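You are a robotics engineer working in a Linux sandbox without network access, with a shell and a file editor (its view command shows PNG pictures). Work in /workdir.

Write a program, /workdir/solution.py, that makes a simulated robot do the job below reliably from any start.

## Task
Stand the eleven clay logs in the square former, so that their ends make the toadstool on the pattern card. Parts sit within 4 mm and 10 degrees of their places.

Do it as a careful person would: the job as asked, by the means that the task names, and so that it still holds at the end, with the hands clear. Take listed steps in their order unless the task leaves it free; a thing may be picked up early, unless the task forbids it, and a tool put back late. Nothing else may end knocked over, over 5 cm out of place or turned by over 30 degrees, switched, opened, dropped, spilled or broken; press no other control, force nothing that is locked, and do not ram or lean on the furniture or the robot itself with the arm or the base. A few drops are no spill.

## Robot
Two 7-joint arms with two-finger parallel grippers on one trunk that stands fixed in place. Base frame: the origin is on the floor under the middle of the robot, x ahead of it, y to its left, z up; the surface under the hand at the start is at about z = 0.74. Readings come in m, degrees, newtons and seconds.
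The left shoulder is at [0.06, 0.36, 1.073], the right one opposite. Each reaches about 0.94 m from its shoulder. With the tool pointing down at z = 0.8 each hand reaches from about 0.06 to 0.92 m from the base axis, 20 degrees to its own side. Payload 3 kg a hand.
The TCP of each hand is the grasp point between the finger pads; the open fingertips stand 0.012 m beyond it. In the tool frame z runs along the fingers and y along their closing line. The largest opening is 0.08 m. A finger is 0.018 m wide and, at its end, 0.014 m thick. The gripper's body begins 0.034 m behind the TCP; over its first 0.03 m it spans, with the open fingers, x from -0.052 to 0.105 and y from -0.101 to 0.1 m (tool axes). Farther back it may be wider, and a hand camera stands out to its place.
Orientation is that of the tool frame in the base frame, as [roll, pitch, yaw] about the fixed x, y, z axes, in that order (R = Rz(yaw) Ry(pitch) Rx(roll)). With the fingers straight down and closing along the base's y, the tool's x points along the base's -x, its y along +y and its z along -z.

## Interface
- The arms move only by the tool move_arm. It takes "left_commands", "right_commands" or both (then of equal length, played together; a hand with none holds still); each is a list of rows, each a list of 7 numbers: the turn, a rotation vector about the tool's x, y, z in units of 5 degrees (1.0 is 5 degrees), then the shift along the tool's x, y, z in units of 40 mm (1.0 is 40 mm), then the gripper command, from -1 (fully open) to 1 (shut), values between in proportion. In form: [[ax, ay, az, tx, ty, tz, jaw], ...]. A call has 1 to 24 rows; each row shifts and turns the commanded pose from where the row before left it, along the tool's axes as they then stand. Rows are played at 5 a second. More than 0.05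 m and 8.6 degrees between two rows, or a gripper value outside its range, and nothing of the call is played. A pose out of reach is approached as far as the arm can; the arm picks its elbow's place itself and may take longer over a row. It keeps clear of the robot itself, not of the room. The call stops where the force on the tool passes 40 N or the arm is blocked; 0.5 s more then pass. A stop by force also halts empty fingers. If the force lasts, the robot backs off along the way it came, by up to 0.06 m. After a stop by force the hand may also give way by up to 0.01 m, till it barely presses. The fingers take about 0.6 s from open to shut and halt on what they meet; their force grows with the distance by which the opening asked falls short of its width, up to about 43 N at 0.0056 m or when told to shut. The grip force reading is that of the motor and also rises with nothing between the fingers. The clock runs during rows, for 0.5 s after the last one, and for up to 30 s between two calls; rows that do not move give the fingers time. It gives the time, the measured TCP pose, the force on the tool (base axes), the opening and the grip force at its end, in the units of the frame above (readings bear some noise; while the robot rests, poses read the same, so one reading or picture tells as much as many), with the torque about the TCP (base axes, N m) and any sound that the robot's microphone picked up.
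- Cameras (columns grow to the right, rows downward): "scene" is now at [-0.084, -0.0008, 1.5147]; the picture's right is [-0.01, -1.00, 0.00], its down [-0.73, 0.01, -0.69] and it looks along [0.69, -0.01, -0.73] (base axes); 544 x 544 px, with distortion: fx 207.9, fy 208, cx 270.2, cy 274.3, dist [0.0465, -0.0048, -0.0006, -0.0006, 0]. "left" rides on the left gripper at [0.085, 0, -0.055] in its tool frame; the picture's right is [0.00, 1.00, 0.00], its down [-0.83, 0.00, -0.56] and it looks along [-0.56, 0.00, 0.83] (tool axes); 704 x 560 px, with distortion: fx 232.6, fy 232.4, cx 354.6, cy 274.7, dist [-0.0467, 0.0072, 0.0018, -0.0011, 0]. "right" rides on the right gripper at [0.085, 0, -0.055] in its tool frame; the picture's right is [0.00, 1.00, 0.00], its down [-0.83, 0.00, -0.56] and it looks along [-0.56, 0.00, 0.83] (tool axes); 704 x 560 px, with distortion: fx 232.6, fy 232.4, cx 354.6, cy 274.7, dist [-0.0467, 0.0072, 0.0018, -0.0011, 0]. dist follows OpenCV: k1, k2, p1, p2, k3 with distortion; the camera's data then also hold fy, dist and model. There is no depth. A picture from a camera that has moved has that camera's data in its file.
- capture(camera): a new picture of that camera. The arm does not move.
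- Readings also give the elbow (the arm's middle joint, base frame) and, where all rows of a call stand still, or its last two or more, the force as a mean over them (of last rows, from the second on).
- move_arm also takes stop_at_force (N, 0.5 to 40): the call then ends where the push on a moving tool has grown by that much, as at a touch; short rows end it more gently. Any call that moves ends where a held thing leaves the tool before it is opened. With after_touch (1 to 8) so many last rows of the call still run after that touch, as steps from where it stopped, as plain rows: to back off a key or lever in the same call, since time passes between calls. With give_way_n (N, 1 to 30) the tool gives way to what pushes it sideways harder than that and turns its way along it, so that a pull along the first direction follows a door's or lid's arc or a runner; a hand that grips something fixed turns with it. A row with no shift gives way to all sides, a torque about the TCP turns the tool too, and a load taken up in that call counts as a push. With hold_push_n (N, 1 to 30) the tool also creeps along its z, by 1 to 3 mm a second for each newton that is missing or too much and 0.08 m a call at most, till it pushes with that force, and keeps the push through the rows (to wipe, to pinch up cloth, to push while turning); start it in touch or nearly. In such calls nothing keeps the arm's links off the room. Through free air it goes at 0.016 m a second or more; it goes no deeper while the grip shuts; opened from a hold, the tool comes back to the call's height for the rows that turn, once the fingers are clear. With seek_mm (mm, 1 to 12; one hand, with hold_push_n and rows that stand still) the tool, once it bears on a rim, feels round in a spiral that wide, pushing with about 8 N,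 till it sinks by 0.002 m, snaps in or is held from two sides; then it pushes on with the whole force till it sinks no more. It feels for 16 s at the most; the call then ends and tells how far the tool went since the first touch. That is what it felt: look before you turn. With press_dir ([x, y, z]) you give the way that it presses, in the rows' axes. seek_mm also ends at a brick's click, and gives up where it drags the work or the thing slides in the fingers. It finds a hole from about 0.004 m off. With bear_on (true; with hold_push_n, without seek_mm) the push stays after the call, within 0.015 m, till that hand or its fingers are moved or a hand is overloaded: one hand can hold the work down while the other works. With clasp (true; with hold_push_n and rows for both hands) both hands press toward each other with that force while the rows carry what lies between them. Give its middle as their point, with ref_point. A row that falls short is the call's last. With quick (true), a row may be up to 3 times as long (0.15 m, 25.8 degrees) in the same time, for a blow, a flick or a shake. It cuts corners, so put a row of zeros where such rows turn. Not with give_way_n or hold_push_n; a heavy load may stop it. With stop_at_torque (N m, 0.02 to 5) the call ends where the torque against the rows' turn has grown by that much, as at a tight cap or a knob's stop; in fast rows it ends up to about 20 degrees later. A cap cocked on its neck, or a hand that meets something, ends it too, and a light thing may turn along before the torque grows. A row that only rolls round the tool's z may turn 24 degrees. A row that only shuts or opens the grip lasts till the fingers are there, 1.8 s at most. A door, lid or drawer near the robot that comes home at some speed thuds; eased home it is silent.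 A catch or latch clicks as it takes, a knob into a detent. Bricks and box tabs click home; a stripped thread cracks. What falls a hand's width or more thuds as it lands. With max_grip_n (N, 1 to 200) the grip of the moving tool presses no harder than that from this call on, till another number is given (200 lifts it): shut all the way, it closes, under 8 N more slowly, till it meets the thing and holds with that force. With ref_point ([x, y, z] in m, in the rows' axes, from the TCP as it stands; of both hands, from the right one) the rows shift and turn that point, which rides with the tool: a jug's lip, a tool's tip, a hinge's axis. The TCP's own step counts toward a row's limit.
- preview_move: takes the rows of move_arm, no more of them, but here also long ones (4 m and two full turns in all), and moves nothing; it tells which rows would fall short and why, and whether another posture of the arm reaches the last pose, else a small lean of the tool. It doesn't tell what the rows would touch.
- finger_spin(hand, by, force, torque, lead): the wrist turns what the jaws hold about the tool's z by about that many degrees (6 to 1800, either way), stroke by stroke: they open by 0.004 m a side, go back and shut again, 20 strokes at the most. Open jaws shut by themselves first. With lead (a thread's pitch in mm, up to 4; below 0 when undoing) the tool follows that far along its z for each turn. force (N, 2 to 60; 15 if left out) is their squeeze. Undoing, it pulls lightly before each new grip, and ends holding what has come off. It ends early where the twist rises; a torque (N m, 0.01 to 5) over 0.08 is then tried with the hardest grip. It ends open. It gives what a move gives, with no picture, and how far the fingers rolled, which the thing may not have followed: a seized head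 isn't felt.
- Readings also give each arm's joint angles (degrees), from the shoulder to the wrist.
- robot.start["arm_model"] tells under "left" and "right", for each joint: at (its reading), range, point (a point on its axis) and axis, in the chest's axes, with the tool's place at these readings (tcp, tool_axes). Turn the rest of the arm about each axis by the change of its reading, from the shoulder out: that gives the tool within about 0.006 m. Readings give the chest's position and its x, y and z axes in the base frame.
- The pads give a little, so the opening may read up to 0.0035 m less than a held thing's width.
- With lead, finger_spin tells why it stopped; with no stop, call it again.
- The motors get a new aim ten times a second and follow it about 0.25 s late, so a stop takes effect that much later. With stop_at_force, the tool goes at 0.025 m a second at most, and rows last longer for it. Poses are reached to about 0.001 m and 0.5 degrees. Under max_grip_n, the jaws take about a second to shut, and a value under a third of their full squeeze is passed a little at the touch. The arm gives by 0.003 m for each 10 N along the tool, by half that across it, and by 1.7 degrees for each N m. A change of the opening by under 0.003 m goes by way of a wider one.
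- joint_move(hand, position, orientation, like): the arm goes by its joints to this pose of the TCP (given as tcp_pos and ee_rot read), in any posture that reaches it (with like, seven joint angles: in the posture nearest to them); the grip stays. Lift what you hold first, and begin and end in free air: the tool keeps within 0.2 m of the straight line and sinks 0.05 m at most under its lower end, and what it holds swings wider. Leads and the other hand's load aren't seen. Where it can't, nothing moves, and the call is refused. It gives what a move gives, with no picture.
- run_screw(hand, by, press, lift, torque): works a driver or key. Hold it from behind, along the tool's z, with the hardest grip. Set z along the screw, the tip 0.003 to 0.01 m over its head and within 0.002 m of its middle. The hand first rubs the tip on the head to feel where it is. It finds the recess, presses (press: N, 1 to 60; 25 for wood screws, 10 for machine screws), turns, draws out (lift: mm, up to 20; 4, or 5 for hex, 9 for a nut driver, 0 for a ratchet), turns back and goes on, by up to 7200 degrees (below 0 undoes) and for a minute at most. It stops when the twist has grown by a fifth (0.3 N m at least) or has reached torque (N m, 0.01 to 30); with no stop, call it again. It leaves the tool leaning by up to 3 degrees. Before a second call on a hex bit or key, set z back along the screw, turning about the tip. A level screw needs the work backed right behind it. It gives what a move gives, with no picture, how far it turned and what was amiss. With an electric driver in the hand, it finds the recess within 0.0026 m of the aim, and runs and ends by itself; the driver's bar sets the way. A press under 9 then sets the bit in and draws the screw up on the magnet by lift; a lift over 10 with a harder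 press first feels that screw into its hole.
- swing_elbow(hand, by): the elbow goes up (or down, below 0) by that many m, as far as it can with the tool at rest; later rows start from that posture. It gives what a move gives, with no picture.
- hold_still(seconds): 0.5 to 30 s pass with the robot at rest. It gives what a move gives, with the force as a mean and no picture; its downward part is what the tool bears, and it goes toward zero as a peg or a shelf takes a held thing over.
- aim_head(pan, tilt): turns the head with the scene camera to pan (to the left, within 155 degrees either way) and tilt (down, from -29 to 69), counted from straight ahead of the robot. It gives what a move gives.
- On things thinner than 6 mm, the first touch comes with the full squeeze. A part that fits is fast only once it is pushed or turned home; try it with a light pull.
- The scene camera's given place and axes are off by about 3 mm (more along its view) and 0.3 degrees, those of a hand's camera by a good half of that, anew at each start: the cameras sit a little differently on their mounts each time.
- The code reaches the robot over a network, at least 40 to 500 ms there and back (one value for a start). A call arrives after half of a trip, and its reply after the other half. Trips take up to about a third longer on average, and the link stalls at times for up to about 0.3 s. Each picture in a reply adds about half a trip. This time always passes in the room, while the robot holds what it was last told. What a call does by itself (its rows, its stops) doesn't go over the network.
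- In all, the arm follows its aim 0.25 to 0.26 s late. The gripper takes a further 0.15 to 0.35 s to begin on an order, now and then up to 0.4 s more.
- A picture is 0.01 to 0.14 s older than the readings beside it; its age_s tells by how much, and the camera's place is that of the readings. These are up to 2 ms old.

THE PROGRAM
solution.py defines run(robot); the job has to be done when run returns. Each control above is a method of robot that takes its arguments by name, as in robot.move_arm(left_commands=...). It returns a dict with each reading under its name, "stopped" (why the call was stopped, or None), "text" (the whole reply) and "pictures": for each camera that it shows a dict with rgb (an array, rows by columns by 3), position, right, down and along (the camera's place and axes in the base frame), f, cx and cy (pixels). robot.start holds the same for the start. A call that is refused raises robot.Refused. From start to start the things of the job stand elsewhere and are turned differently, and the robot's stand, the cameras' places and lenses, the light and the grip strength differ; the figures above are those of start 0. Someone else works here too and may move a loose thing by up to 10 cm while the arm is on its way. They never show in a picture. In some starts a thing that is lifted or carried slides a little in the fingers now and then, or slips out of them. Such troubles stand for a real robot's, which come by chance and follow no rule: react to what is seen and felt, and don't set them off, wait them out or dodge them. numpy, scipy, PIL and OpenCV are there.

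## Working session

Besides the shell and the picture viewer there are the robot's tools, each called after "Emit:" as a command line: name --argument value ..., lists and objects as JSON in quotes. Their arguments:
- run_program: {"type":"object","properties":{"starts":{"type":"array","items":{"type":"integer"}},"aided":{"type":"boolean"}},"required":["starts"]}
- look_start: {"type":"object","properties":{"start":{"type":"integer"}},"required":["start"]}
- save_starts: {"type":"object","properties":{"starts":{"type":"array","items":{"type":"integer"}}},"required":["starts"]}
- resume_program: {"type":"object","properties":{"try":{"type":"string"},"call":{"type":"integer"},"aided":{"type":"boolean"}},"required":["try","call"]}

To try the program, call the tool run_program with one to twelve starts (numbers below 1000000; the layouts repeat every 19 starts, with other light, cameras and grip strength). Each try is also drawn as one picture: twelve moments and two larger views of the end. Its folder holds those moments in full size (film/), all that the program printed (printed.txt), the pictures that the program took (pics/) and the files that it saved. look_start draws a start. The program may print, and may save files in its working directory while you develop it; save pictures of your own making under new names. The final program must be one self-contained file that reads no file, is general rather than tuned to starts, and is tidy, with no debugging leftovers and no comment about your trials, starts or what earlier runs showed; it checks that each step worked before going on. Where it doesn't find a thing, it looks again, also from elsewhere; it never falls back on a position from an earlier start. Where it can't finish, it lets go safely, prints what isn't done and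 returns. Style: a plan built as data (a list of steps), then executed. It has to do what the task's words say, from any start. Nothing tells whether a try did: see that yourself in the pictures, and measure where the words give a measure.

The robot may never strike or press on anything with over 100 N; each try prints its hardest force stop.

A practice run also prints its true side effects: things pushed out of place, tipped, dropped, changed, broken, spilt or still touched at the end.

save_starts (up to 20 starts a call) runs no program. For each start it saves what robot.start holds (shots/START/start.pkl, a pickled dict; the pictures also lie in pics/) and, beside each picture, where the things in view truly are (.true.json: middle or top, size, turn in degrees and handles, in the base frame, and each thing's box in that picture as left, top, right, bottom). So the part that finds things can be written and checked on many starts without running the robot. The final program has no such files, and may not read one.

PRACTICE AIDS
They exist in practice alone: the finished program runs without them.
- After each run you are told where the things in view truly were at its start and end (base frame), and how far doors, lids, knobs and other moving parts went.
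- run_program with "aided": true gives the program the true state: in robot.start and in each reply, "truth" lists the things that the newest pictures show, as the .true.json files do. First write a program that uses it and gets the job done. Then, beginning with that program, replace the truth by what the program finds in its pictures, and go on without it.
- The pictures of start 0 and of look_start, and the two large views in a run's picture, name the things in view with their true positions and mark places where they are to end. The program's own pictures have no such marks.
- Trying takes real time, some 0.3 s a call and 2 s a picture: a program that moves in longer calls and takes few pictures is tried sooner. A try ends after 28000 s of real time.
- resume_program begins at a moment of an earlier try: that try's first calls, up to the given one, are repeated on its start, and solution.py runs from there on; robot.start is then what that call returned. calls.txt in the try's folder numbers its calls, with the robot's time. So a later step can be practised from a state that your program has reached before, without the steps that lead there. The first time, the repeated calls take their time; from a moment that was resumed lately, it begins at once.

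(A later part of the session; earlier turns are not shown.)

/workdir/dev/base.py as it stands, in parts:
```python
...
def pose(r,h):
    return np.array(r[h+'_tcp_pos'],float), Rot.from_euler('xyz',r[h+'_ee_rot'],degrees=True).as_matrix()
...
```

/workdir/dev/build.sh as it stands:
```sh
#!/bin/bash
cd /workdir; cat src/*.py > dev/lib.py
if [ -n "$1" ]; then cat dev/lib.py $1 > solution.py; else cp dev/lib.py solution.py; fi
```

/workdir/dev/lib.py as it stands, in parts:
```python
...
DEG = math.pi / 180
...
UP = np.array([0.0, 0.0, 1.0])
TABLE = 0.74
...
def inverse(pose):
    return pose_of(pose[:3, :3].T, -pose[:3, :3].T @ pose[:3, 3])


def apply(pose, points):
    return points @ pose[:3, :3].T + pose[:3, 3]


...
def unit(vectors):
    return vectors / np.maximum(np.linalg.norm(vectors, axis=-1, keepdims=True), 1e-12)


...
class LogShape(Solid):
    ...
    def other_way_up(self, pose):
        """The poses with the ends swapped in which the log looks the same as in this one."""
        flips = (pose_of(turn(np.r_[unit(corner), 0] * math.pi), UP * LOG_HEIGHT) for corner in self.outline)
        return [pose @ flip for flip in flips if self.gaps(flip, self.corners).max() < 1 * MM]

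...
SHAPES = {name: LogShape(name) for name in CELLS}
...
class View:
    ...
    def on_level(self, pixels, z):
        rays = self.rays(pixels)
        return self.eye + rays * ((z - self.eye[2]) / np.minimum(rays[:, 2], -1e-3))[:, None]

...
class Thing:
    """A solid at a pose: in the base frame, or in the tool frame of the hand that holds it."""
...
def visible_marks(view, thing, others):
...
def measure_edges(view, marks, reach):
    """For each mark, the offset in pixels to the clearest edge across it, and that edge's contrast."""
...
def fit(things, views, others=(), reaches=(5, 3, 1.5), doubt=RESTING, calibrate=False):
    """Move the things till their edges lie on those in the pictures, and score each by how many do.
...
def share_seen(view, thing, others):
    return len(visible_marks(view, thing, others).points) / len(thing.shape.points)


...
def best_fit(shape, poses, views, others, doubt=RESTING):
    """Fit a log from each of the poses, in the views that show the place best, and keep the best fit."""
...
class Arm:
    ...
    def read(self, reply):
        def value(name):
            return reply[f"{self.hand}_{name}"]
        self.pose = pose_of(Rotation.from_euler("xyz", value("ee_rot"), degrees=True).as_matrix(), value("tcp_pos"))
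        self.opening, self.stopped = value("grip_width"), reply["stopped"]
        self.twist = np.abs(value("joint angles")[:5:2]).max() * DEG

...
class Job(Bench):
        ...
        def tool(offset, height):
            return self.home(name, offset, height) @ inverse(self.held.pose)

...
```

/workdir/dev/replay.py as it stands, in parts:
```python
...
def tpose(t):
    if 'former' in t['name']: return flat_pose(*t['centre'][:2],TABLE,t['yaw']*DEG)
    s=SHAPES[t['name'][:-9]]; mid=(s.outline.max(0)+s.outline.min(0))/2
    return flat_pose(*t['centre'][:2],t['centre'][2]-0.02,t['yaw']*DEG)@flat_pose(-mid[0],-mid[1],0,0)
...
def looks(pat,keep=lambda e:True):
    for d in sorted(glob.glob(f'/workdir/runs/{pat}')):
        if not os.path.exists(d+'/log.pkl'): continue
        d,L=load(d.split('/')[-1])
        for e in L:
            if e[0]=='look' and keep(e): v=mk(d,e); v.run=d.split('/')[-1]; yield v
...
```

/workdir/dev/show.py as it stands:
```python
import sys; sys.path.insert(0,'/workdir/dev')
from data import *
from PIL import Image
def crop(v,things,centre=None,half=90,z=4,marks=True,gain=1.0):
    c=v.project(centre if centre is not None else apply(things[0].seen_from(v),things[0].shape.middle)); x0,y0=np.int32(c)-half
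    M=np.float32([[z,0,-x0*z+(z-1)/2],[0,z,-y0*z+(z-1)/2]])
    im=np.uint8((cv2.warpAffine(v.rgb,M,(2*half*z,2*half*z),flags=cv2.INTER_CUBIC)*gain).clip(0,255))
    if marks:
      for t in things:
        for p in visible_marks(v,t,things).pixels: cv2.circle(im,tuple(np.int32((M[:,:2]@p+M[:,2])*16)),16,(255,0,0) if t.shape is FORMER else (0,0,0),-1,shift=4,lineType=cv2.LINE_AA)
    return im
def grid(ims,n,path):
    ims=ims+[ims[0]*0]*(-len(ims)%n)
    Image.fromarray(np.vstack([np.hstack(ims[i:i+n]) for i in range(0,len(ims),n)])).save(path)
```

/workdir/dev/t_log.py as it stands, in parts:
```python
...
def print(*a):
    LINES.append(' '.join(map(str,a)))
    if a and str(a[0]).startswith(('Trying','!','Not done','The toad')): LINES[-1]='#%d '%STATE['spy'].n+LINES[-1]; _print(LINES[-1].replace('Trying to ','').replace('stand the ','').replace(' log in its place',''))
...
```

Emit:
run_program --starts '[61,79,80,81]' --aided true

```text
start 61: the program ran to its end; ended at 1393 s after 547 calls; force stops 0; side effects: none; picture: runs/027_start61/film.png
truly, at the start (base frame, m): square cane former middle [0.698, -0.104, 0.756], turned -92.0 degrees; dark green clay log middle [0.671, -0.242, 0.76], turned 48.0 degrees; light green clay log middle [0.712, 0.095, 0.76], turned 19.0 degrees; small blue clay log middle [0.615, -0.012, 0.76], turned -54.0 degrees; cream clay log middle [0.574, -0.135, 0.76], turned 156.0 degrees; large blue clay log middle [0.676, -0.371, 0.76], turned 38.0 degrees; brown clay log middle [0.54, 0.056, 0.76], turned 149.0 degrees; small red clay log middle [0.671, 0.149, 0.76], turned -151.0 degrees; large red clay log middle [0.616, 0.153, 0.76], turned -121.0 degrees; medium red clay log middle [0.586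, -0.089, 0.76], turned 17.0 degrees; yellow clay log middle [0.786, 0.134, 0.76], turned -22.0 degrees; curved blue clay log middle [0.462, -0.221, 0.76], turned -6.0 degrees; picket fence middle [0.652, 0.257, 0.755], turned -84.0 degrees; rose arch middle [0.605, 0.334, 0.768], turned -82.0 degrees; blue garden seat middle [0.599, 0.26, 0.755], turned -102.0 degrees; picket fence middle [0.699, 0.257, 0.755], turned -95.0 degrees
truly, at the end (base frame, m): square cane former middle [0.698, -0.104, 0.756], turned -92.0 degrees; dark green clay log middle [0.67, -0.09, 0.77], turned -92.0 degrees; light green clay log middle [0.667, -0.12, 0.77], turned -91.0 degrees; small blue clay log middle [0.691, -0.081, 0.77], turned -91.0 degrees; cream clay log middle [0.684, -0.099, 0.77], turned -92.0 degrees; large blue clay log middle [0.689, -0.125, 0.77], turned -93.0 degrees; brown clay log middle [0.698, -0.104, 0.77], turned -92.0 degrees; small red clay log middle [0.717, -0.08, 0.77], turned -93.0 degrees; large red clay log middle [0.718, -0.105, 0.77], turned -92.0 degrees; medium red clay log middle [0.715, -0.125, 0.77], turned -92.0 degrees; yellow clay log middle [0.722, -0.082, 0.77], turned 177.0 degrees; curved blue clay log middle [0.72, -0.128, 0.77], turned -93.0 degrees; baking pin middle [0.622, -0.485, 0.818], turned -90.0 degrees; baking pin middle [0.672, -0.485, 0.818], turned -90.0 degrees; garden base middle [0.582, 0.512, 0.753], turned -90.0 degrees; baking pin middle [0.722, -0.485, 0.818], turned -90.0 degrees
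#73 ! dropped small red 1.0 0
#75 small red: the small red log has moved in the fingers.
#199 ! dropped large blue 0.6 0
#201 large blue: the large blue log slipped out of the fingers.
#294 dark green: the dark green log slipped out of the fingers.
#409 ! dropped yellow 0.3 8
#410 yellow: the yellow log slipped out of the fingers.
#483 ! press brown (0.4 0.1 2.5|-1.3 -1.8 -0.3)
#547 The toadstool stands in the former.

start 79: the program ran to its end; ended at 1123 s after 438 calls; force stops 0; side effects: none; picture: runs/027_start79/film.png
truly, at the start (base frame, m): square cane former middle [0.428, 0.003, 0.756], turned 112.0 degrees; dark green clay log middle [0.698, 0.124, 0.76], turned -100.0 degrees; light green clay log middle [0.598, 0.128, 0.76], turned -159.0 degrees; small blue clay log middle [0.753, 0.097, 0.76], turned 94.0 degrees; cream clay log middle [0.728, -0.024, 0.76], turned 91.0 degrees; large blue clay log middle [0.642, -0.001, 0.76], turned 41.0 degrees; brown clay log middle [0.601, 0.215, 0.76], turned -50.0 degrees; small red clay log middle [0.724, 0.021, 0.76], turned 54.0 degrees; large red clay log middle [0.58, 0.011, 0.76], turned -3.0 degrees; medium red clay log middle [0.762, -0.071, 0.76], turned 34.0 degrees; yellow clay log middle [0.773, 0.01, 0.76], turned -130.0 degrees; curved blue clay log middle [0.593, -0.096, 0.76], turned -144.0 degrees; baking pin middle [0.622, -0.335, 0.818], turned -90.0 degrees; tiny purple toadstool middle [0.469, 0.412, 0.758], turned -90.0 degrees; baking pin middle [0.672, -0.335, 0.818], turned -90.0 degrees; stone well middle [0.537, 0.41, 0.75], turned -90.0 degrees
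truly, at the end (base frame, m): square cane former middle [0.428, 0.003, 0.756], turned 112.0 degrees; dark green clay log middle [0.397, 0.004, 0.77], turned -69.0 degrees; light green clay log middle [0.408, -0.026, 0.77], turned -68.0 degrees; small blue clay log middle [0.412, 0.021, 0.77], turned -67.0 degrees; cream clay log middle [0.414, 0.002, 0.77], turned -67.0 degrees; large blue clay log middle [0.428, -0.019, 0.77], turned -68.0 degrees; brown clay log middle [0.429, 0.003, 0.77], turned -68.0 degrees; small red clay log middle [0.435, 0.032, 0.77], turned -69.0 degrees; large red clay log middle [0.447, 0.011, 0.77], turned -68.0 degrees; medium red clay log middle [0.452, -0.009, 0.77], turned -68.0 degrees; yellow clay log middle [0.44, 0.032, 0.77], turned -68.0 degrees; curved blue clay log middle [0.458, -0.01, 0.77], turned -69.0 degrees; rose arch middle [0.605, 0.484, 0.768], turned -82.0 degrees; orange snail middle [0.546, 0.483, 0.756], turned -70.0 degrees; tiny yellow toadstool middle [0.482, 0.477, 0.758], turned -90.0 degrees; picket fence middle [0.655, 0.484, 0.755], turned -93.0 degrees
#82 ! dropped small red 1.0 0
#83 small red: the small red log slipped out of the fingers.
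#227 ! dropped dark green 1.0 0
#228 dark green: the dark green log slipped out of the fingers.
#370 ! dropped curved blue 0.6 15
#371 curved blue: the curved blue log slipped out of the fingers.
#438 The toadstool stands in the former.

start 80: the program ran to its end; ended at 871 s after 361 calls; force stops 0; side effects: none; picture: runs/027_start80/film.png
truly, at the start (base frame, m): square cane former middle [0.698, -0.104, 0.756], turned -92.0 degrees; dark green clay log middle [0.671, -0.241, 0.76], turned 48.0 degrees; light green clay log middle [0.712, 0.095, 0.76], turned 19.0 degrees; small blue clay log middle [0.615, -0.012, 0.76], turned -54.0 degrees; cream clay log middle [0.574, -0.135, 0.76], turned 156.0 degrees; large blue clay log middle [0.676, -0.371, 0.76], turned 38.0 degrees; brown clay log middle [0.54, 0.057, 0.76], turned 149.0 degrees; small red clay log middle [0.671, 0.149, 0.76], turned -151.0 degrees; large red clay log middle [0.616, 0.153, 0.76], turned -121.0 degrees; medium red clay log middle [0.586, -0.088, 0.76], turned 17.0 degrees; yellow clay log middle [0.786, 0.134, 0.76], turned -22.0 degrees; curved blue clay log middle [0.462, -0.22, 0.76], turned -6.0 degrees; rose arch middle [0.605, 0.334, 0.768], turned -82.0 degrees; blue garden seat middle [0.599, 0.26, 0.755], turned -102.0 degrees; picket fence middle [0.652, 0.257, 0.755], turned -84.0 degrees; stone well middle [0.537, 0.26, 0.75], turned -90.0 degrees
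truly, at the end (base frame, m): square cane former middle [0.698, -0.104, 0.756], turned -92.0 degrees; dark green clay log middle [0.67, -0.09, 0.77], turned -92.0 degrees; light green clay log middle [0.668, -0.123, 0.77], turned -93.0 degrees; small blue clay log middle [0.691, -0.081, 0.77], turned -92.0 degrees; cream clay log middle [0.684, -0.098, 0.77], turned -92.0 degrees; large blue clay log middle [0.689, -0.124, 0.77], turned -95.0 degrees; brown clay log middle [0.699, -0.103, 0.77], turned -93.0 degrees; small red clay log middle [0.717, -0.079, 0.77], turned -93.0 degrees; large red clay log middle [0.718, -0.104, 0.77], turned -93.0 degrees; medium red clay log middle [0.715, -0.125, 0.77], turned -93.0 degrees; yellow clay log middle [0.722, -0.082, 0.77], turned -92.0 degrees; curved blue clay log middle [0.72, -0.128, 0.77], turned -92.0 degrees; baking pin middle [0.622, -0.485, 0.818], turned -90.0 degrees; baking pin middle [0.672, -0.485, 0.818], turned -90.0 degrees; garden base middle [0.582, 0.512, 0.753], turned -90.0 degrees; baking pin middle [0.722, -0.485, 0.818], turned -90.0 degrees
#105 ! dropped small blue 1.0 20
#106 small blue: the small blue log slipped out of the fingers.
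#172 ! dropped large blue 0.3 0
#174 large blue: the large blue log slipped out of the fingers.
#267 ! dropped curved blue 0.3 15
#268 curved blue: the curved blue log slipped out of the fingers.
#361 The toadstool stands in the former.

start 81: the program ran to its end; ended at 1158 s after 403 calls; force stops 0; side effects: none; picture: runs/027_start81/film.png
truly, at the start (base frame, m): square cane former middle [0.717, 0.045, 0.756], turned -90.0 degrees; dark green clay log middle [0.656, 0.154, 0.76], turned -163.0 degrees; light green clay log middle [0.813, 0.074, 0.76], turned -32.0 degrees; small blue clay log middle [0.542, 0.025, 0.76], turned -176.0 degrees; cream clay log middle [0.832, 0.264, 0.76], turned 83.0 degrees; large blue clay log middle [0.834, -0.07, 0.76], turned 58.0 degrees; brown clay log middle [0.52, -0.043, 0.76], turned 73.0 degrees; small red clay log middle [0.581, -0.066, 0.76], turned -124.0 degrees; large red clay log middle [0.808, 0.21, 0.76], turned 60.0 degrees; medium red clay log middle [0.676, 0.218, 0.76], turned -36.0 degrees; yellow clay log middle [0.662, -0.111, 0.76], turned -92.0 degrees; curved blue clay log middle [0.607, 0.244, 0.76], turned -85.0 degrees; tiny purple toadstool middle [0.519, 0.412, 0.758], turned -90.0 degrees; stone well middle [0.587, 0.41, 0.75], turned -90.0 degrees; baking pin middle [0.672, -0.335, 0.818], turned -90.0 degrees; baking pin middle [0.722, -0.335, 0.818], turned -90.0 degrees
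truly, at the end (base frame, m): square cane former middle [0.717, 0.045, 0.756], turned -90.0 degrees; dark green clay log middle [0.73, 0.074, 0.77], turned -180.0 degrees; light green clay log middle [0.697, 0.074, 0.77], turned 180.0 degrees; small blue clay log middle [0.74, 0.053, 0.77], turned -179.0 degrees; cream clay log middle [0.722, 0.059, 0.77], turned -180.0 degrees; large blue clay log middle [0.696, 0.053, 0.77], turned 180.0 degrees; brown clay log middle [0.717, 0.044, 0.77], turned 180.0 degrees; small red clay log middle [0.742, 0.027, 0.77], turned 180.0 degrees; large red clay log middle [0.718, 0.024, 0.77], turned 180.0 degrees; medium red clay log middle [0.697, 0.027, 0.77], turned 180.0 degrees; yellow clay log middle [0.74, 0.022, 0.77], turned -179.0 degrees; curved blue clay log middle [0.694, 0.022, 0.77], turned 179.0 degrees; tiny yellow toadstool middle [0.532, 0.477, 0.758], turned -90.0 degrees; tiny orange toadstool middle [0.482, 0.547, 0.758], turned -90.0 degrees; orange snail middle [0.596, 0.483, 0.756], turned -70.0 degrees; rose arch middle [0.655, 0.484, 0.768], turned -82.0 degrees
#148 ! dropped dark green 1.0 15
#149 dark green: the dark green log slipped out of the fingers.
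#224 dark green: the dark green log slipped out of the fingers.
#252 yellow: the yellow log is not as it was.
#278 ! dropped yellow 0.6 0
#279 yellow: the yellow log slipped out of the fingers.
#327 ! dropped curved blue 0.6 0
#329 curved blue: the curved blue log slipped out of the fingers.
#403 The toadstool stands in the former.
```

```bash
cd /workdir; dev/build.sh dev/t_log.py; cd dev; export OMP_NUM_THREADS=1; cat > e45.py <<'E'
from replay import *
import sys
def resid(t,views,others):
    hits=total=0; ss=0
    for v in views:
        m=visible_marks(v,t,others)
        if len(m.points)<4: continue
        off,con=measure_edges(v,m,2.0); w=np.where(m.rim,1,0.2)*(con/8).clip(0,1)**2
        ss+=(w*np.minimum(off**2,1.0)).sum(); total+=w.sum()
    return ss/total
R=[]
for pat in sys.argv[1:]:
  for v in looks(pat,lambda e:e[-1]=='pick'):
    name=min(v.logs,key=lambda n:np.linalg.norm(v.logs[n].pose[:2,3]-(v.tool@np.array([0,0,.03,1]))[:2]))
    if name not in ('yellow','curved blue') or name not in v.truth or v.truth[name]['tilt']>3: continue
    tp=tpose(v.truth[name]); log=v.logs[name]
    if abs(tp[2,3]-TABLE)>.002: continue
    tp[2,3]=TABLE
    good=best_fit(log.shape,[tp],[v],v.things)
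    bad=best_fit(log.shape,log.shape.other_way_up(good.pose),[v],v.things)
    loc=apply(inverse(tp),v.eye)
    print(v.run,name,'%.3f %.3f  d %.3f   res %.3f %.3f d %.3f'%(good.score,bad.score,good.score-bad.score,a:=resid(good,[v],v.things),b:=resid(bad,[v],v.things),b-a),np.round(loc*1e3))
E
python e45.py '024*' '025*' '026*'
```

```text
024_start63 yellow 0.844 0.859  d -0.015   res 0.093 0.089 d -0.004 [ 58.  62. 126.]
024_start63 curved blue 0.844 0.833  d 0.011   res 0.120 0.125 d 0.005 [-60.  60. 125.]
024_start64 yellow 0.878 0.871  d 0.007   res 0.076 0.077 d 0.001 [-64. -59. 123.]
024_start64 curved blue 0.776 0.793  d -0.017   res 0.172 0.145 d -0.027 [-60.  67. 125.]
024_start65 yellow 0.841 0.842  d -0.001   res 0.082 0.087 d 0.005 [-58. -54. 138.]
024_start65 curved blue 0.823 0.825  d -0.002   res 0.124 0.118 d -0.006 [-62.  61. 129.]
024_start66 yellow 0.872 0.859  d 0.013   res 0.092 0.108 d 0.016 [-73. -65. 105.]
024_start66 curved blue 0.838 0.828  d 0.010   res 0.124 0.130 d 0.006 [-49.  48. 142.]
024_start67 yellow 0.852 0.831  d 0.021   res 0.111 0.136 d 0.025 [-62. -54. 123.]
024_start67 curved blue 0.863 0.858  d 0.005   res 0.102 0.110 d 0.008 [ 57. -60. 123.]
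024_start68 yellow 0.877 0.864  d 0.013   res 0.069 0.075 d 0.006 [-60. -57. 125.]
024_start68 yellow 0.844 0.852  d -0.008   res 0.106 0.091 d -0.015 [ 56.  62. 124.]
024_start68 curved blue 0.801 0.795  d 0.007   res 0.146 0.148 d 0.002 [ 60. -59. 129.]
025_start69 yellow 0.837 0.831  d 0.006   res 0.091 0.090 d -0.000 [ 59.  61. 125.]
025_start69 curved blue 0.865 0.849  d 0.016   res 0.100 0.129 d 0.030 [ 62. -58. 126.]
025_start70 yellow 0.816 0.804  d 0.012   res 0.116 0.119 d 0.003 [-71. -67. 111.]
025_start70 curved blue 0.881 0.879  d 0.002   res 0.092 0.092 d 0.001 [-59.  59. 124.]
025_start71 yellow 0.868 0.874  d -0.006   res 0.075 0.072 d -0.002 [-65. -59. 131.]
025_start71 curved blue 0.818 0.800  d 0.018   res 0.116 0.141 d 0.024 [ 71. -62. 119.]
025_start72 yellow 0.853 0.842  d 0.011   res 0.072 0.085 d 0.013 [-66. -64. 112.]
025_start72 curved blue 0.756 0.743  d 0.014   res 0.219 0.233 d 0.014 [ 66. -66. 122.]
025_start73 yellow 0.846 0.840  d 0.007   res 0.095 0.110 d 0.015 [-63. -55. 127.]
025_start73 curved blue 0.803 0.802  d 0.002   res 0.161 0.169 d 0.008 [-59.  66. 126.]
025_start74 yellow 0.819 0.826  d -0.007   res 0.149 0.139 d -0.010 [ 62.  61. 125.]
025_start74 curved blue 0.842 0.846  d -0.003   res 0.105 0.106 d 0.001 [-59.  63. 125.]
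026_start75 yellow 0.841 0.839  d 0.002   res 0.129 0.116 d -0.013 [-73. -65.  91.]
026_start75 yellow 0.833 0.817  d 0.016   res 0.109 0.129 d 0.020 [ 31.  34. 161.]
026_start75 curved blue 0.879 0.876  d 0.003   res 0.089 0.092 d 0.004 [ 71. -64. 104.]
026_start76 yellow 0.815 0.824  d -0.009   res 0.137 0.137 d 0.000 [65. 71. 91.]
026_start76 curved blue 0.806 0.818  d -0.012   res 0.149 0.150 d 0.002 [-69.  70.  89.]
026_start78 yellow 0.862 0.847  d 0.015   res 0.098 0.101 d 0.003 [-73. -68.  77.]
026_start78 curved blue 0.814 0.788  d 0.026   res 0.131 0.145 d 0.014 [-12.  16. 171.]
```

```bash
cd /workdir/dev; export OMP_NUM_THREADS=1; cat > e46.py <<'E'
from replay import *
import sys
exec(open('e45.py').read().split('R=[]')[0])
for pat in sys.argv[1:]:
  groups=[]
  for v in looks(pat,lambda e:e[-1]=='look_at'):
    if groups and groups[-1][-1].run==v.run and v.n-groups[-1][-1].n<5 and len(groups[-1])<4: groups[-1].append(v)
    else: groups.append([v])
  for vs in groups:
    v=vs[0]; T={}
    for w in vs: T.update(w.truth)
    for name in ('yellow','curved blue'):
        if name not in T or T[name]['tilt']>3: continue
        tp=tpose(T[name]); s=SHAPES[name]
        if abs(tp[2,3]-TABLE)>.002: continue
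        tp[2,3]=TABLE
        use=[w for w in vs if np.linalg.norm(w.eye-tp[:3,3])<0.21 and share_seen(w,Thing(s,tp),v.things)>.3]
        if len(use)<3: continue
        others=[t for t in v.things if t.shape is not s and not t.held]
        good=best_fit(s,[tp],use,others)
        bad=best_fit(s,s.other_way_up(good.pose),use,others)
        print(v.run,name,len(use),'%.3f %.3f  d %.3f   res %.3f %.3f d %.3f'%(good.score,bad.score,good.score-bad.score,a:=resid(good,use,others),b:=resid(bad,use,others),b-a),np.round(np.linalg.norm(np.mean([w.eye for w in use],0)[:2]-tp[:2,3])*1e3))
E
python e46.py '019*' '02*' | cut -c1-110
```

```text
019_start44 curved blue 3 0.724 0.782  d -0.058   res 0.254 0.188 d -0.066 62.0
020_start12 yellow 3 0.608 0.667  d -0.060   res 0.390 0.298 d -0.092 34.0
020_start12 curved blue 3 0.660 0.691  d -0.032   res 0.320 0.298 d -0.022 41.0
020_start12 curved blue 3 0.695 0.739  d -0.043   res 0.277 0.242 d -0.035 45.0
020_start17 curved blue 4 0.812 0.790  d 0.022   res 0.187 0.191 d 0.004 64.0
022_start56 curved blue 3 0.728 0.723  d 0.005   res 0.231 0.251 d 0.021 32.0
022_start57 curved blue 3 0.747 0.751  d -0.004   res 0.221 0.226 d 0.006 30.0
022_start57 curved blue 3 0.727 0.731  d -0.004   res 0.246 0.244 d -0.002 45.0
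022_start58 yellow 4 0.754 0.776  d -0.022   res 0.231 0.204 d -0.027 69.0
022_start58 curved blue 3 0.740 0.762  d -0.022   res 0.205 0.181 d -0.023 45.0
022_start58 yellow 3 0.788 0.800  d -0.012   res 0.177 0.150 d -0.028 21.0
022_start58 yellow 4 0.787 0.818  d -0.031   res 0.184 0.145 d -0.040 70.0
022_start58 yellow 3 0.727 0.717  d 0.010   res 0.241 0.239 d -0.001 60.0
022_start58 yellow 3 0.752 0.771  d -0.019   res 0.230 0.205 d -0.024 58.0
022_start59 curved blue 3 0.800 0.801  d -0.001   res 0.168 0.158 d -0.010 30.0
023_start60 yellow 4 0.747 0.762  d -0.015   res 0.232 0.217 d -0.015 18.0
023_start60 curved blue 3 0.701 0.746  d -0.045   res 0.280 0.213 d -0.067 38.0
024_start68 yellow 3 0.764 0.755  d 0.008   res 0.209 0.217 d 0.008 33.0
026_start75 yellow 3 0.800 0.835  d -0.035   res 0.147 0.128 d -0.019 54.0
027_start79 curved blue 3 0.846 0.838  d 0.008   res 0.100 0.110 d 0.010 30.0
027_start80 curved blue 3 0.669 0.685  d -0.016   res 0.277 0.274 d -0.003 51.0
027_start81 yellow 4 0.822 0.820  d 0.002   res 0.160 0.145 d -0.015 15.0
027_start81 yellow 3 0.820 0.827  d -0.006   res 0.138 0.129 d -0.010 43.0
027_start81 curved blue 4 0.776 0.766  d 0.011   res 0.202 0.204 d 0.002 17.0
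```

```bash
cd /workdir; grep -H "slipped" runs/*/printed.txt | grep -v "^runs/02[237]\|^runs/019" | cut -c1-120; cd dev; export OMP_NUM_THREADS=1; cat > e47.py <<'E'
from replay import *
import sys
C=[]
for pat in sys.argv[1:]:
  for v in looks(pat,lambda e:e[-1] in('look_at','pick','let_go')):
    for name,sx in (('yellow',1),('curved blue',-1)):
        t=v.truth.get(name)
        if not t or t['tilt']>3: continue
        tp=tpose(t)
        if abs(tp[2,3]-TABLE)>.002: continue
        th=Thing(SHAPES[name],tp); loc=apply(inverse(tp),v.eye)-UP*.02; dist=np.linalg.norm(loc)
        face=unit(loc)@unit(np.array([sx,-1,0.]))
        if dist<.17 and share_seen(v,th,v.things)>.45:
            others=[t for t in v.things if t.shape is not th.shape and not t.held]
            g=best_fit(th.shape,[tp],[v],others)
            C.append((face,unit(loc)[2],dist,crop(v,[g],half=48,z=4,gain=1.3,marks=False)))
print(len(C))
A=sorted(C,key=lambda c:-c[0])[:5]+sorted(C,key=lambda c:-c[1])[:5]
print([np.round(c[:3],2) for c in A])
grid([c[3] for c in A],5,'/tmp/a.png')
E
python e47.py '024*' '025*' '027*' '022*'
```

```text
runs/020_start12/printed.txt:#27 brown: the brown log slipped out of the fingers.
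runs/020_start12/printed.txt:#126 large red: the large red log slipped out of the fingers.
runs/020_start17/printed.txt:#28 brown: the brown log slipped out of the fingers.
runs/020_start17/printed.txt:#114 large red: the large red log slipped out of the fingers.
runs/020_start17/printed.txt:#180 cream: the cream log slipped out of the fingers.
runs/020_start17/printed.txt:#261 small red: the small red log slipped out of the fingers.
runs/024_start63/printed.txt:#186 light green: the light green log slipped out of the fingers.
runs/026_start75/printed.txt:#105 small red: the small red log slipped out of the fingers.
148
[array([0.71, 0.69, 0.15]), array([0.7 , 0.61, 0.17]), array([0.7 , 0.65, 0.15]), array([0.67, 0.69, 0.15]), array([0.66, 0.7 , 0.16]), array([0.13, 0.99, 0.11]), array([-0.14,  0.99,  0.14]), array([0.09, 0.99, 0.14]), array([-0.16,  0.99,  0.14]), array([-0.17,  0.99,  0.14])]
```

View /tmp/a.png

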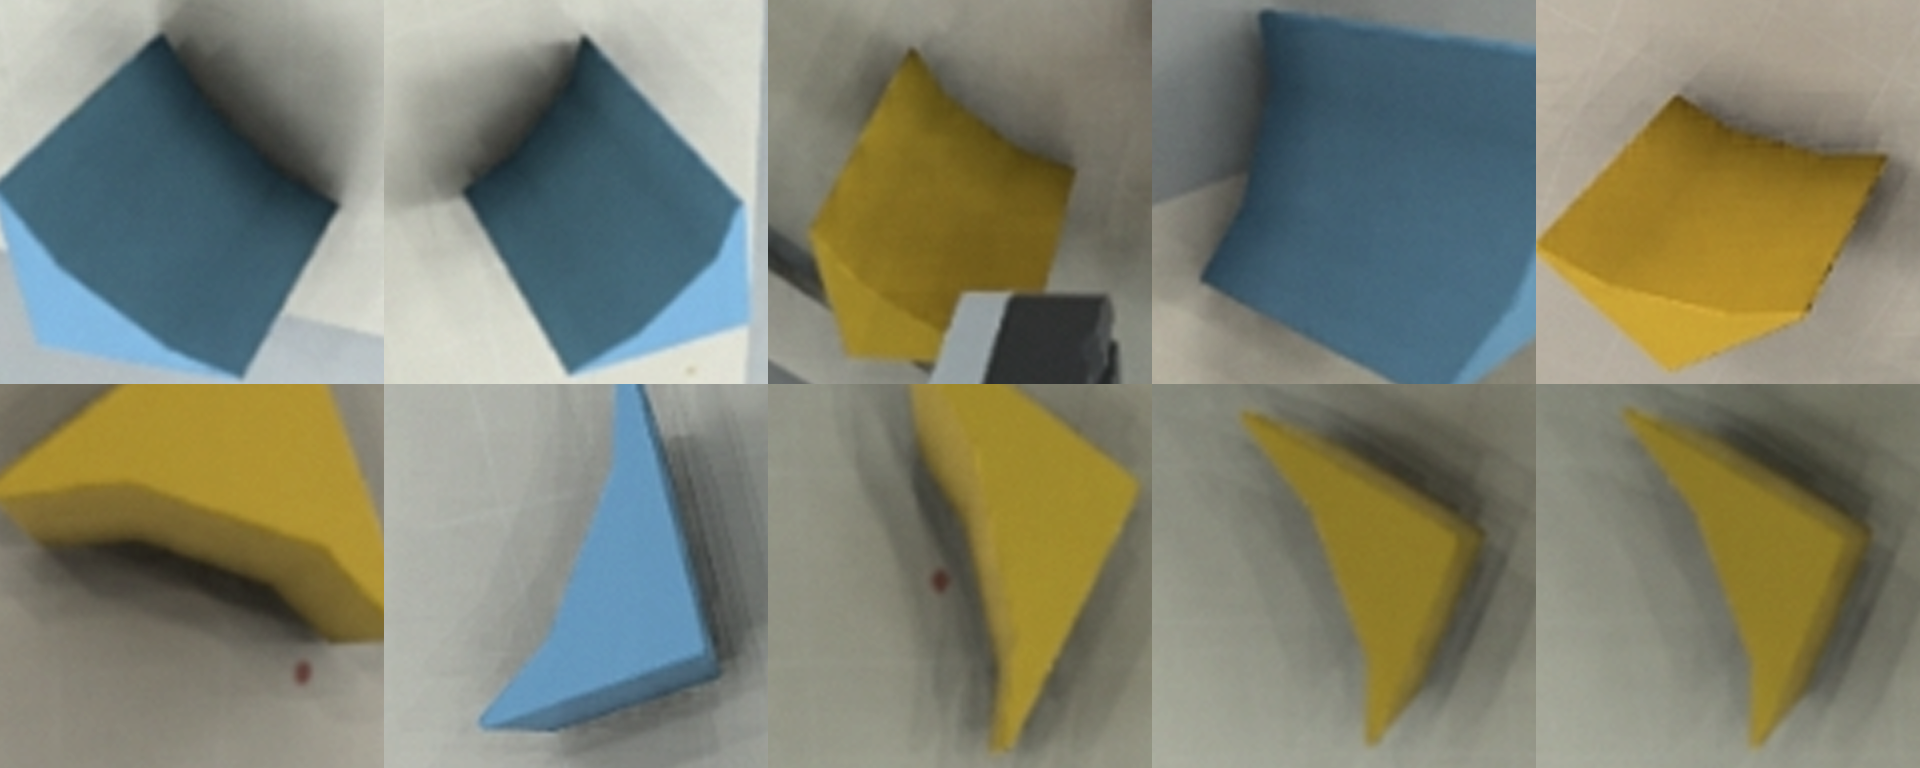

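```bash
cd /workdir/dev; export OMP_NUM_THREADS=1; cat > e48.py <<'E'
from replay import *
import sys
def resid(t,views,others):
    total=0; ss=0
    for v in views:
        m=visible_marks(v,t,others)
        if len(m.points)<4: continue
        off,con=measure_edges(v,m,2.0); w=np.where(m.rim,1,0.2)*(con/8).clip(0,1)**2
        ss+=(w*np.minimum(off**2,1.0)).sum(); total+=w.sum()
    return ss/total
P={'yellow':[], 'curved blue':[]}; D=[]
for pat in sys.argv[1:]:
  for v in looks(pat,lambda e:e[-1] in('look_at','pick','let_go')):
    for name,sx in (('yellow',1),('curved blue',-1)):
        t=v.truth.get(name)
        if not t or t['tilt']>3: continue
        tp=tpose(t)
        if abs(tp[2,3]-TABLE)>.002: continue
        th=Thing(SHAPES[name],tp); loc=apply(inverse(tp),v.eye)-UP*.02; dist=np.linalg.norm(loc)
        if dist<.19 and unit(loc)[2]>.88 and share_seen(v,th,v.things)>.45:
            others=[t for t in v.things if t.shape is not th.shape and not t.held]
            g=best_fit(th.shape,[tp],[v],others)
            if g.score<.6: continue
            r=[]
            for p in (g.pose,th.shape.other_way_up(g.pose)[0]):
                q=Thing(th.shape,p); fit([q],[v],others,(2.5,2,1.5,1.5),np.array([.003,.003,.003,1*DEG,1*DEG,5*DEG])); r.append(q)
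            a,b=(resid(q,[v],others) for q in r)
            D.append((name,b-a,r[0].score-r[1].score))
            print(v.run,name,np.round(unit(loc),2),'%.2f'%dist,'d %.3f res %.3f d %.3f'%(r[0].score-r[1].score,a,b-a))
            m=visible_marks(v,r[0],others); off,con=measure_edges(v,m,2)
            k=(m.points[:,2]>.0399)&(con>4)
            pts=apply(inverse(r[0].pose),v.on_level((m.pixels+m.normals*off[:,None])[k],r[0].pose[2,3]+.04)) if k.any() else np.zeros((0,3))
            P[name].append(pts)
pickle.dump(P,open('/tmp/P.pkl','wb'))
E
python e48.py '024*' '025*' '027*' '022*' '023*' '026*' | cut -c1-100 > /tmp/o1; wc -l /tmp/o1; awk '{n++; if ($NF>0) p++} END{print n,p}' /tmp/o1; tail -40 /tmp/o1
```

```text
52 /tmp/o1
52 37
024_start68 curved blue [-0.32  0.32  0.89] 0.15 d 0.015 res 0.091 d 0.027
025_start69 yellow [0.41 0.09 0.91] 0.12 d 0.053 res 0.154 d 0.060
025_start70 curved blue [ 0.05 -0.38  0.92] 0.14 d 0.023 res 0.194 d 0.055
025_start71 yellow [ 0.08 -0.11  0.99] 0.11 d -0.029 res 0.115 d -0.030
025_start72 yellow [0.26 0.37 0.89] 0.15 d -0.006 res 0.102 d 0.011
025_start72 yellow [-0.41  0.09  0.91] 0.12 d -0.002 res 0.098 d 0.025
025_start74 yellow [0.29 0.03 0.96] 0.12 d 0.067 res 0.089 d 0.045
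027_start79 curved blue [0.34 0.28 0.9 ] 0.15 d 0.012 res 0.062 d 0.045
027_start79 curved blue [0.24 0.13 0.96] 0.14 d 0.005 res 0.187 d -0.040
027_start81 curved blue [-0.27 -0.04  0.96] 0.11 d 0.042 res 0.089 d 0.048
027_start81 curved blue [0.12 0.08 0.99] 0.14 d -0.062 res 0.106 d -0.012
027_start81 yellow [-0.29  0.28  0.91] 0.18 d -0.028 res 0.093 d -0.030
027_start81 yellow [-0.29 -0.33  0.9 ] 0.15 d 0.008 res 0.090 d 0.020
022_start56 curved blue [-0.2   0.29  0.94] 0.15 d 0.018 res 0.061 d 0.015
022_start56 curved blue [-0.34 -0.23  0.91] 0.18 d 0.004 res 0.035 d 0.003
022_start56 curved blue [-0.2   0.07  0.98] 0.14 d 0.180 res 0.207 d 0.207
022_start56 curved blue [-0.35  0.13  0.93] 0.15 d 0.127 res 0.110 d 0.132
022_start57 curved blue [-0.16 -0.23  0.96] 0.14 d -0.041 res 0.087 d -0.035
022_start57 curved blue [-0.24  0.36  0.9 ] 0.18 d 0.067 res 0.056 d 0.094
022_start57 curved blue [-0.26  0.32  0.91] 0.18 d 0.005 res 0.056 d 0.006
022_start58 curved blue [0.16 0.25 0.95] 0.14 d 0.066 res 0.053 d 0.111
022_start58 yellow [-0.31  0.22  0.92] 0.15 d 0.071 res 0.029 d 0.084
022_start58 yellow [-0.11  0.13  0.99] 0.14 d 0.039 res 0.075 d 0.035
022_start58 yellow [ 0.35 -0.26  0.9 ] 0.15 d 0.014 res 0.049 d 0.010
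022_start58 yellow [-0.17 -0.42  0.89] 0.18 d 0.012 res 0.181 d 0.018
022_start58 yellow [-0.29  0.31  0.91] 0.11 d 0.045 res 0.051 d 0.041
022_start58 yellow [ 0.36 -0.09  0.93] 0.15 d 0.012 res 0.061 d -0.003
022_start58 yellow [-0.1   0.12  0.99] 0.14 d 0.024 res 0.081 d 0.014
022_start58 yellow [0.15 0.02 0.99] 0.14 d 0.065 res 0.048 d 0.037
022_start58 curved blue [0.34 0.17 0.93] 0.11 d -0.006 res 0.165 d -0.050
022_start59 curved blue [ 0.05 -0.47  0.88] 0.19 d -0.013 res 0.123 d -0.010
023_start56 curved blue [-0.34  0.13  0.93] 0.15 d 0.120 res 0.197 d 0.098
023_start56 curved blue [-0.42 -0.06  0.91] 0.15 d 0.173 res 0.100 d 0.162
023_start61 curved blue [0.41 0.08 0.91] 0.16 d 0.025 res 0.078 d 0.037
023_start62 curved blue [-0.29 -0.03  0.96] 0.11 d 0.030 res 0.105 d 0.033
026_start75 yellow [ 0.05 -0.22  0.97] 0.14 d -0.034 res 0.131 d -0.013
026_start75 curved blue [ 0.21 -0.31  0.93] 0.15 d -0.017 res 0.199 d -0.000
026_start75 curved blue [ 0.28 -0.12  0.95] 0.15 d -0.007 res 0.081 d -0.026
026_start75 curved blue [-0.14  0.33  0.93] 0.15 d 0.018 res 0.053 d 0.022
026_start75 yellow [0.21 0.23 0.95] 0.15 d -0.008 res 0.098 d 0.011
```

```bash
cd /workdir; dev/build.sh; python - <<'E'
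import ast,re,collections
src=open('solution.py').read(); tree=ast.parse(src)
words=collections.Counter(re.findall(r'[A-Za-z_]\w*',src))
defs=set()
for n in ast.walk(tree):
    if isinstance(n,(ast.FunctionDef,ast.ClassDef)): defs.add(n.name)
    elif isinstance(n,ast.alias): defs.add(n.asname or n.name)
    elif isinstance(n,ast.Name) and isinstance(n.ctx,ast.Store): defs.add(n.id)
    elif isinstance(n,ast.Attribute) and isinstance(n.ctx,ast.Store): defs.add(n.attr)
    elif isinstance(n,ast.arg): defs.add(n.arg)
print('once:',[d for d in defs if words[d]<2])
for f in ast.walk(tree):
    if isinstance(f,ast.FunctionDef):
        st={n.id for n in ast.walk(f) if isinstance(n,ast.Name) and isinstance(n.ctx,ast.Store)}|{a.arg for a in f.args.args}
        ld={n.id for n in ast.walk(f) if isinstance(n,ast.Name) and isinstance(n.ctx,ast.Load)}
        u=st-ld-{'_','self'}
        if u: print(f.name,u)
stored={n.attr for n in ast.walk(tree) if isinstance(n,ast.Attribute) and isinstance(n.ctx,ast.Store)}
loaded={n.attr for n in ast.walk(tree) if isinstance(n,ast.Attribute) and isinstance(n.ctx,ast.Load)}
print('attrs never read',stored-loaded)
print(max(map(len,src.split('\n'))),sum(len(l)>130 for l in src.split('\n')),len(src.split('\n')))
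print([l for l in src.split('\n') if 'print(' in l or 'open(' in l or 'truth' in l])
E
grep -n '#' solution.py | cut -c1-160; cp solution.py dev/final_a.py
```

```text
once: ['on_level']
attrs never read set()
131 1 1789
['def on_print(points):', '    rings = [face] + [on_print(np.array(corners) * MM) for _, corners in CELLS.values()]', '            for probe in probes(colour, on_print(band(np.array(corners) * MM, 0.5 * MM, 3 * MM, 3.2 * MM)), 0.2)]', '            print(f"Trying to {step.aim}: {trouble}.")', '    print("Not done: " + "; ".join(undone) + "." if undone else "The toadstool stands in the former.")']
36:# The cells of the card: colour, and corners in mm (anticlockwise, the cap towards +y).
51:# The white spots on the cap: middle and radius in mm.
58:# Where the pads sit flat on a log, the best way first: closing direction in degrees, and the point between them in mm.
73:# Colours as log(red / green) and log(blue / green), with the white of the palm as zero, and how far they may stray.
79:SHEEN = 0.78  # where clay mirrors a lamp, this share of its colour is left
82:# ---------------------------------------------------------------- geometry
352:# ---------------------------------------------------------------- pictures and model fitting
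538:# How far a thing may be from where it is thought to be: shifts, then turns, in its outer axes.
603:# ---------------------------------------------------------------- searching the table
812:# ---------------------------------------------------------------- the arms
905:        # A part of what is left over is the joints' lag, which the next move takes up; the rest is drift.
931:# ---------------------------------------------------------------- choosing grips and ways
1043:            centring = firm * level(heading) * math.sin(pitch) * 10 * MM  # a leaning pad touches with its lower corner
1182:# ---------------------------------------------------------------- what is known, and how it is found out
1184:FOUND, SURE = 0.45, 0.65  # the share of a thing's edges that the pictures bear out
1185:NOTHING = 1 * MM  # an opening of shut fingers with nothing between them
1187:# Where the right hand looks from (x, y, z, heading, pitch); the left hand mirrors it. Each round looks from elsewhere.
1245:    # Moving the hands
1292:    # Looking
1456:# ---------------------------------------------------------------- handling the logs
1476:    # Choosing
1532:    # Taking and letting go
1632:    # In the former
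1697:    # The steps of the plan
1737:# ---------------------------------------------------------------- the plan
1739:# From the middle outward, so that each log has an open side to come in from.
```

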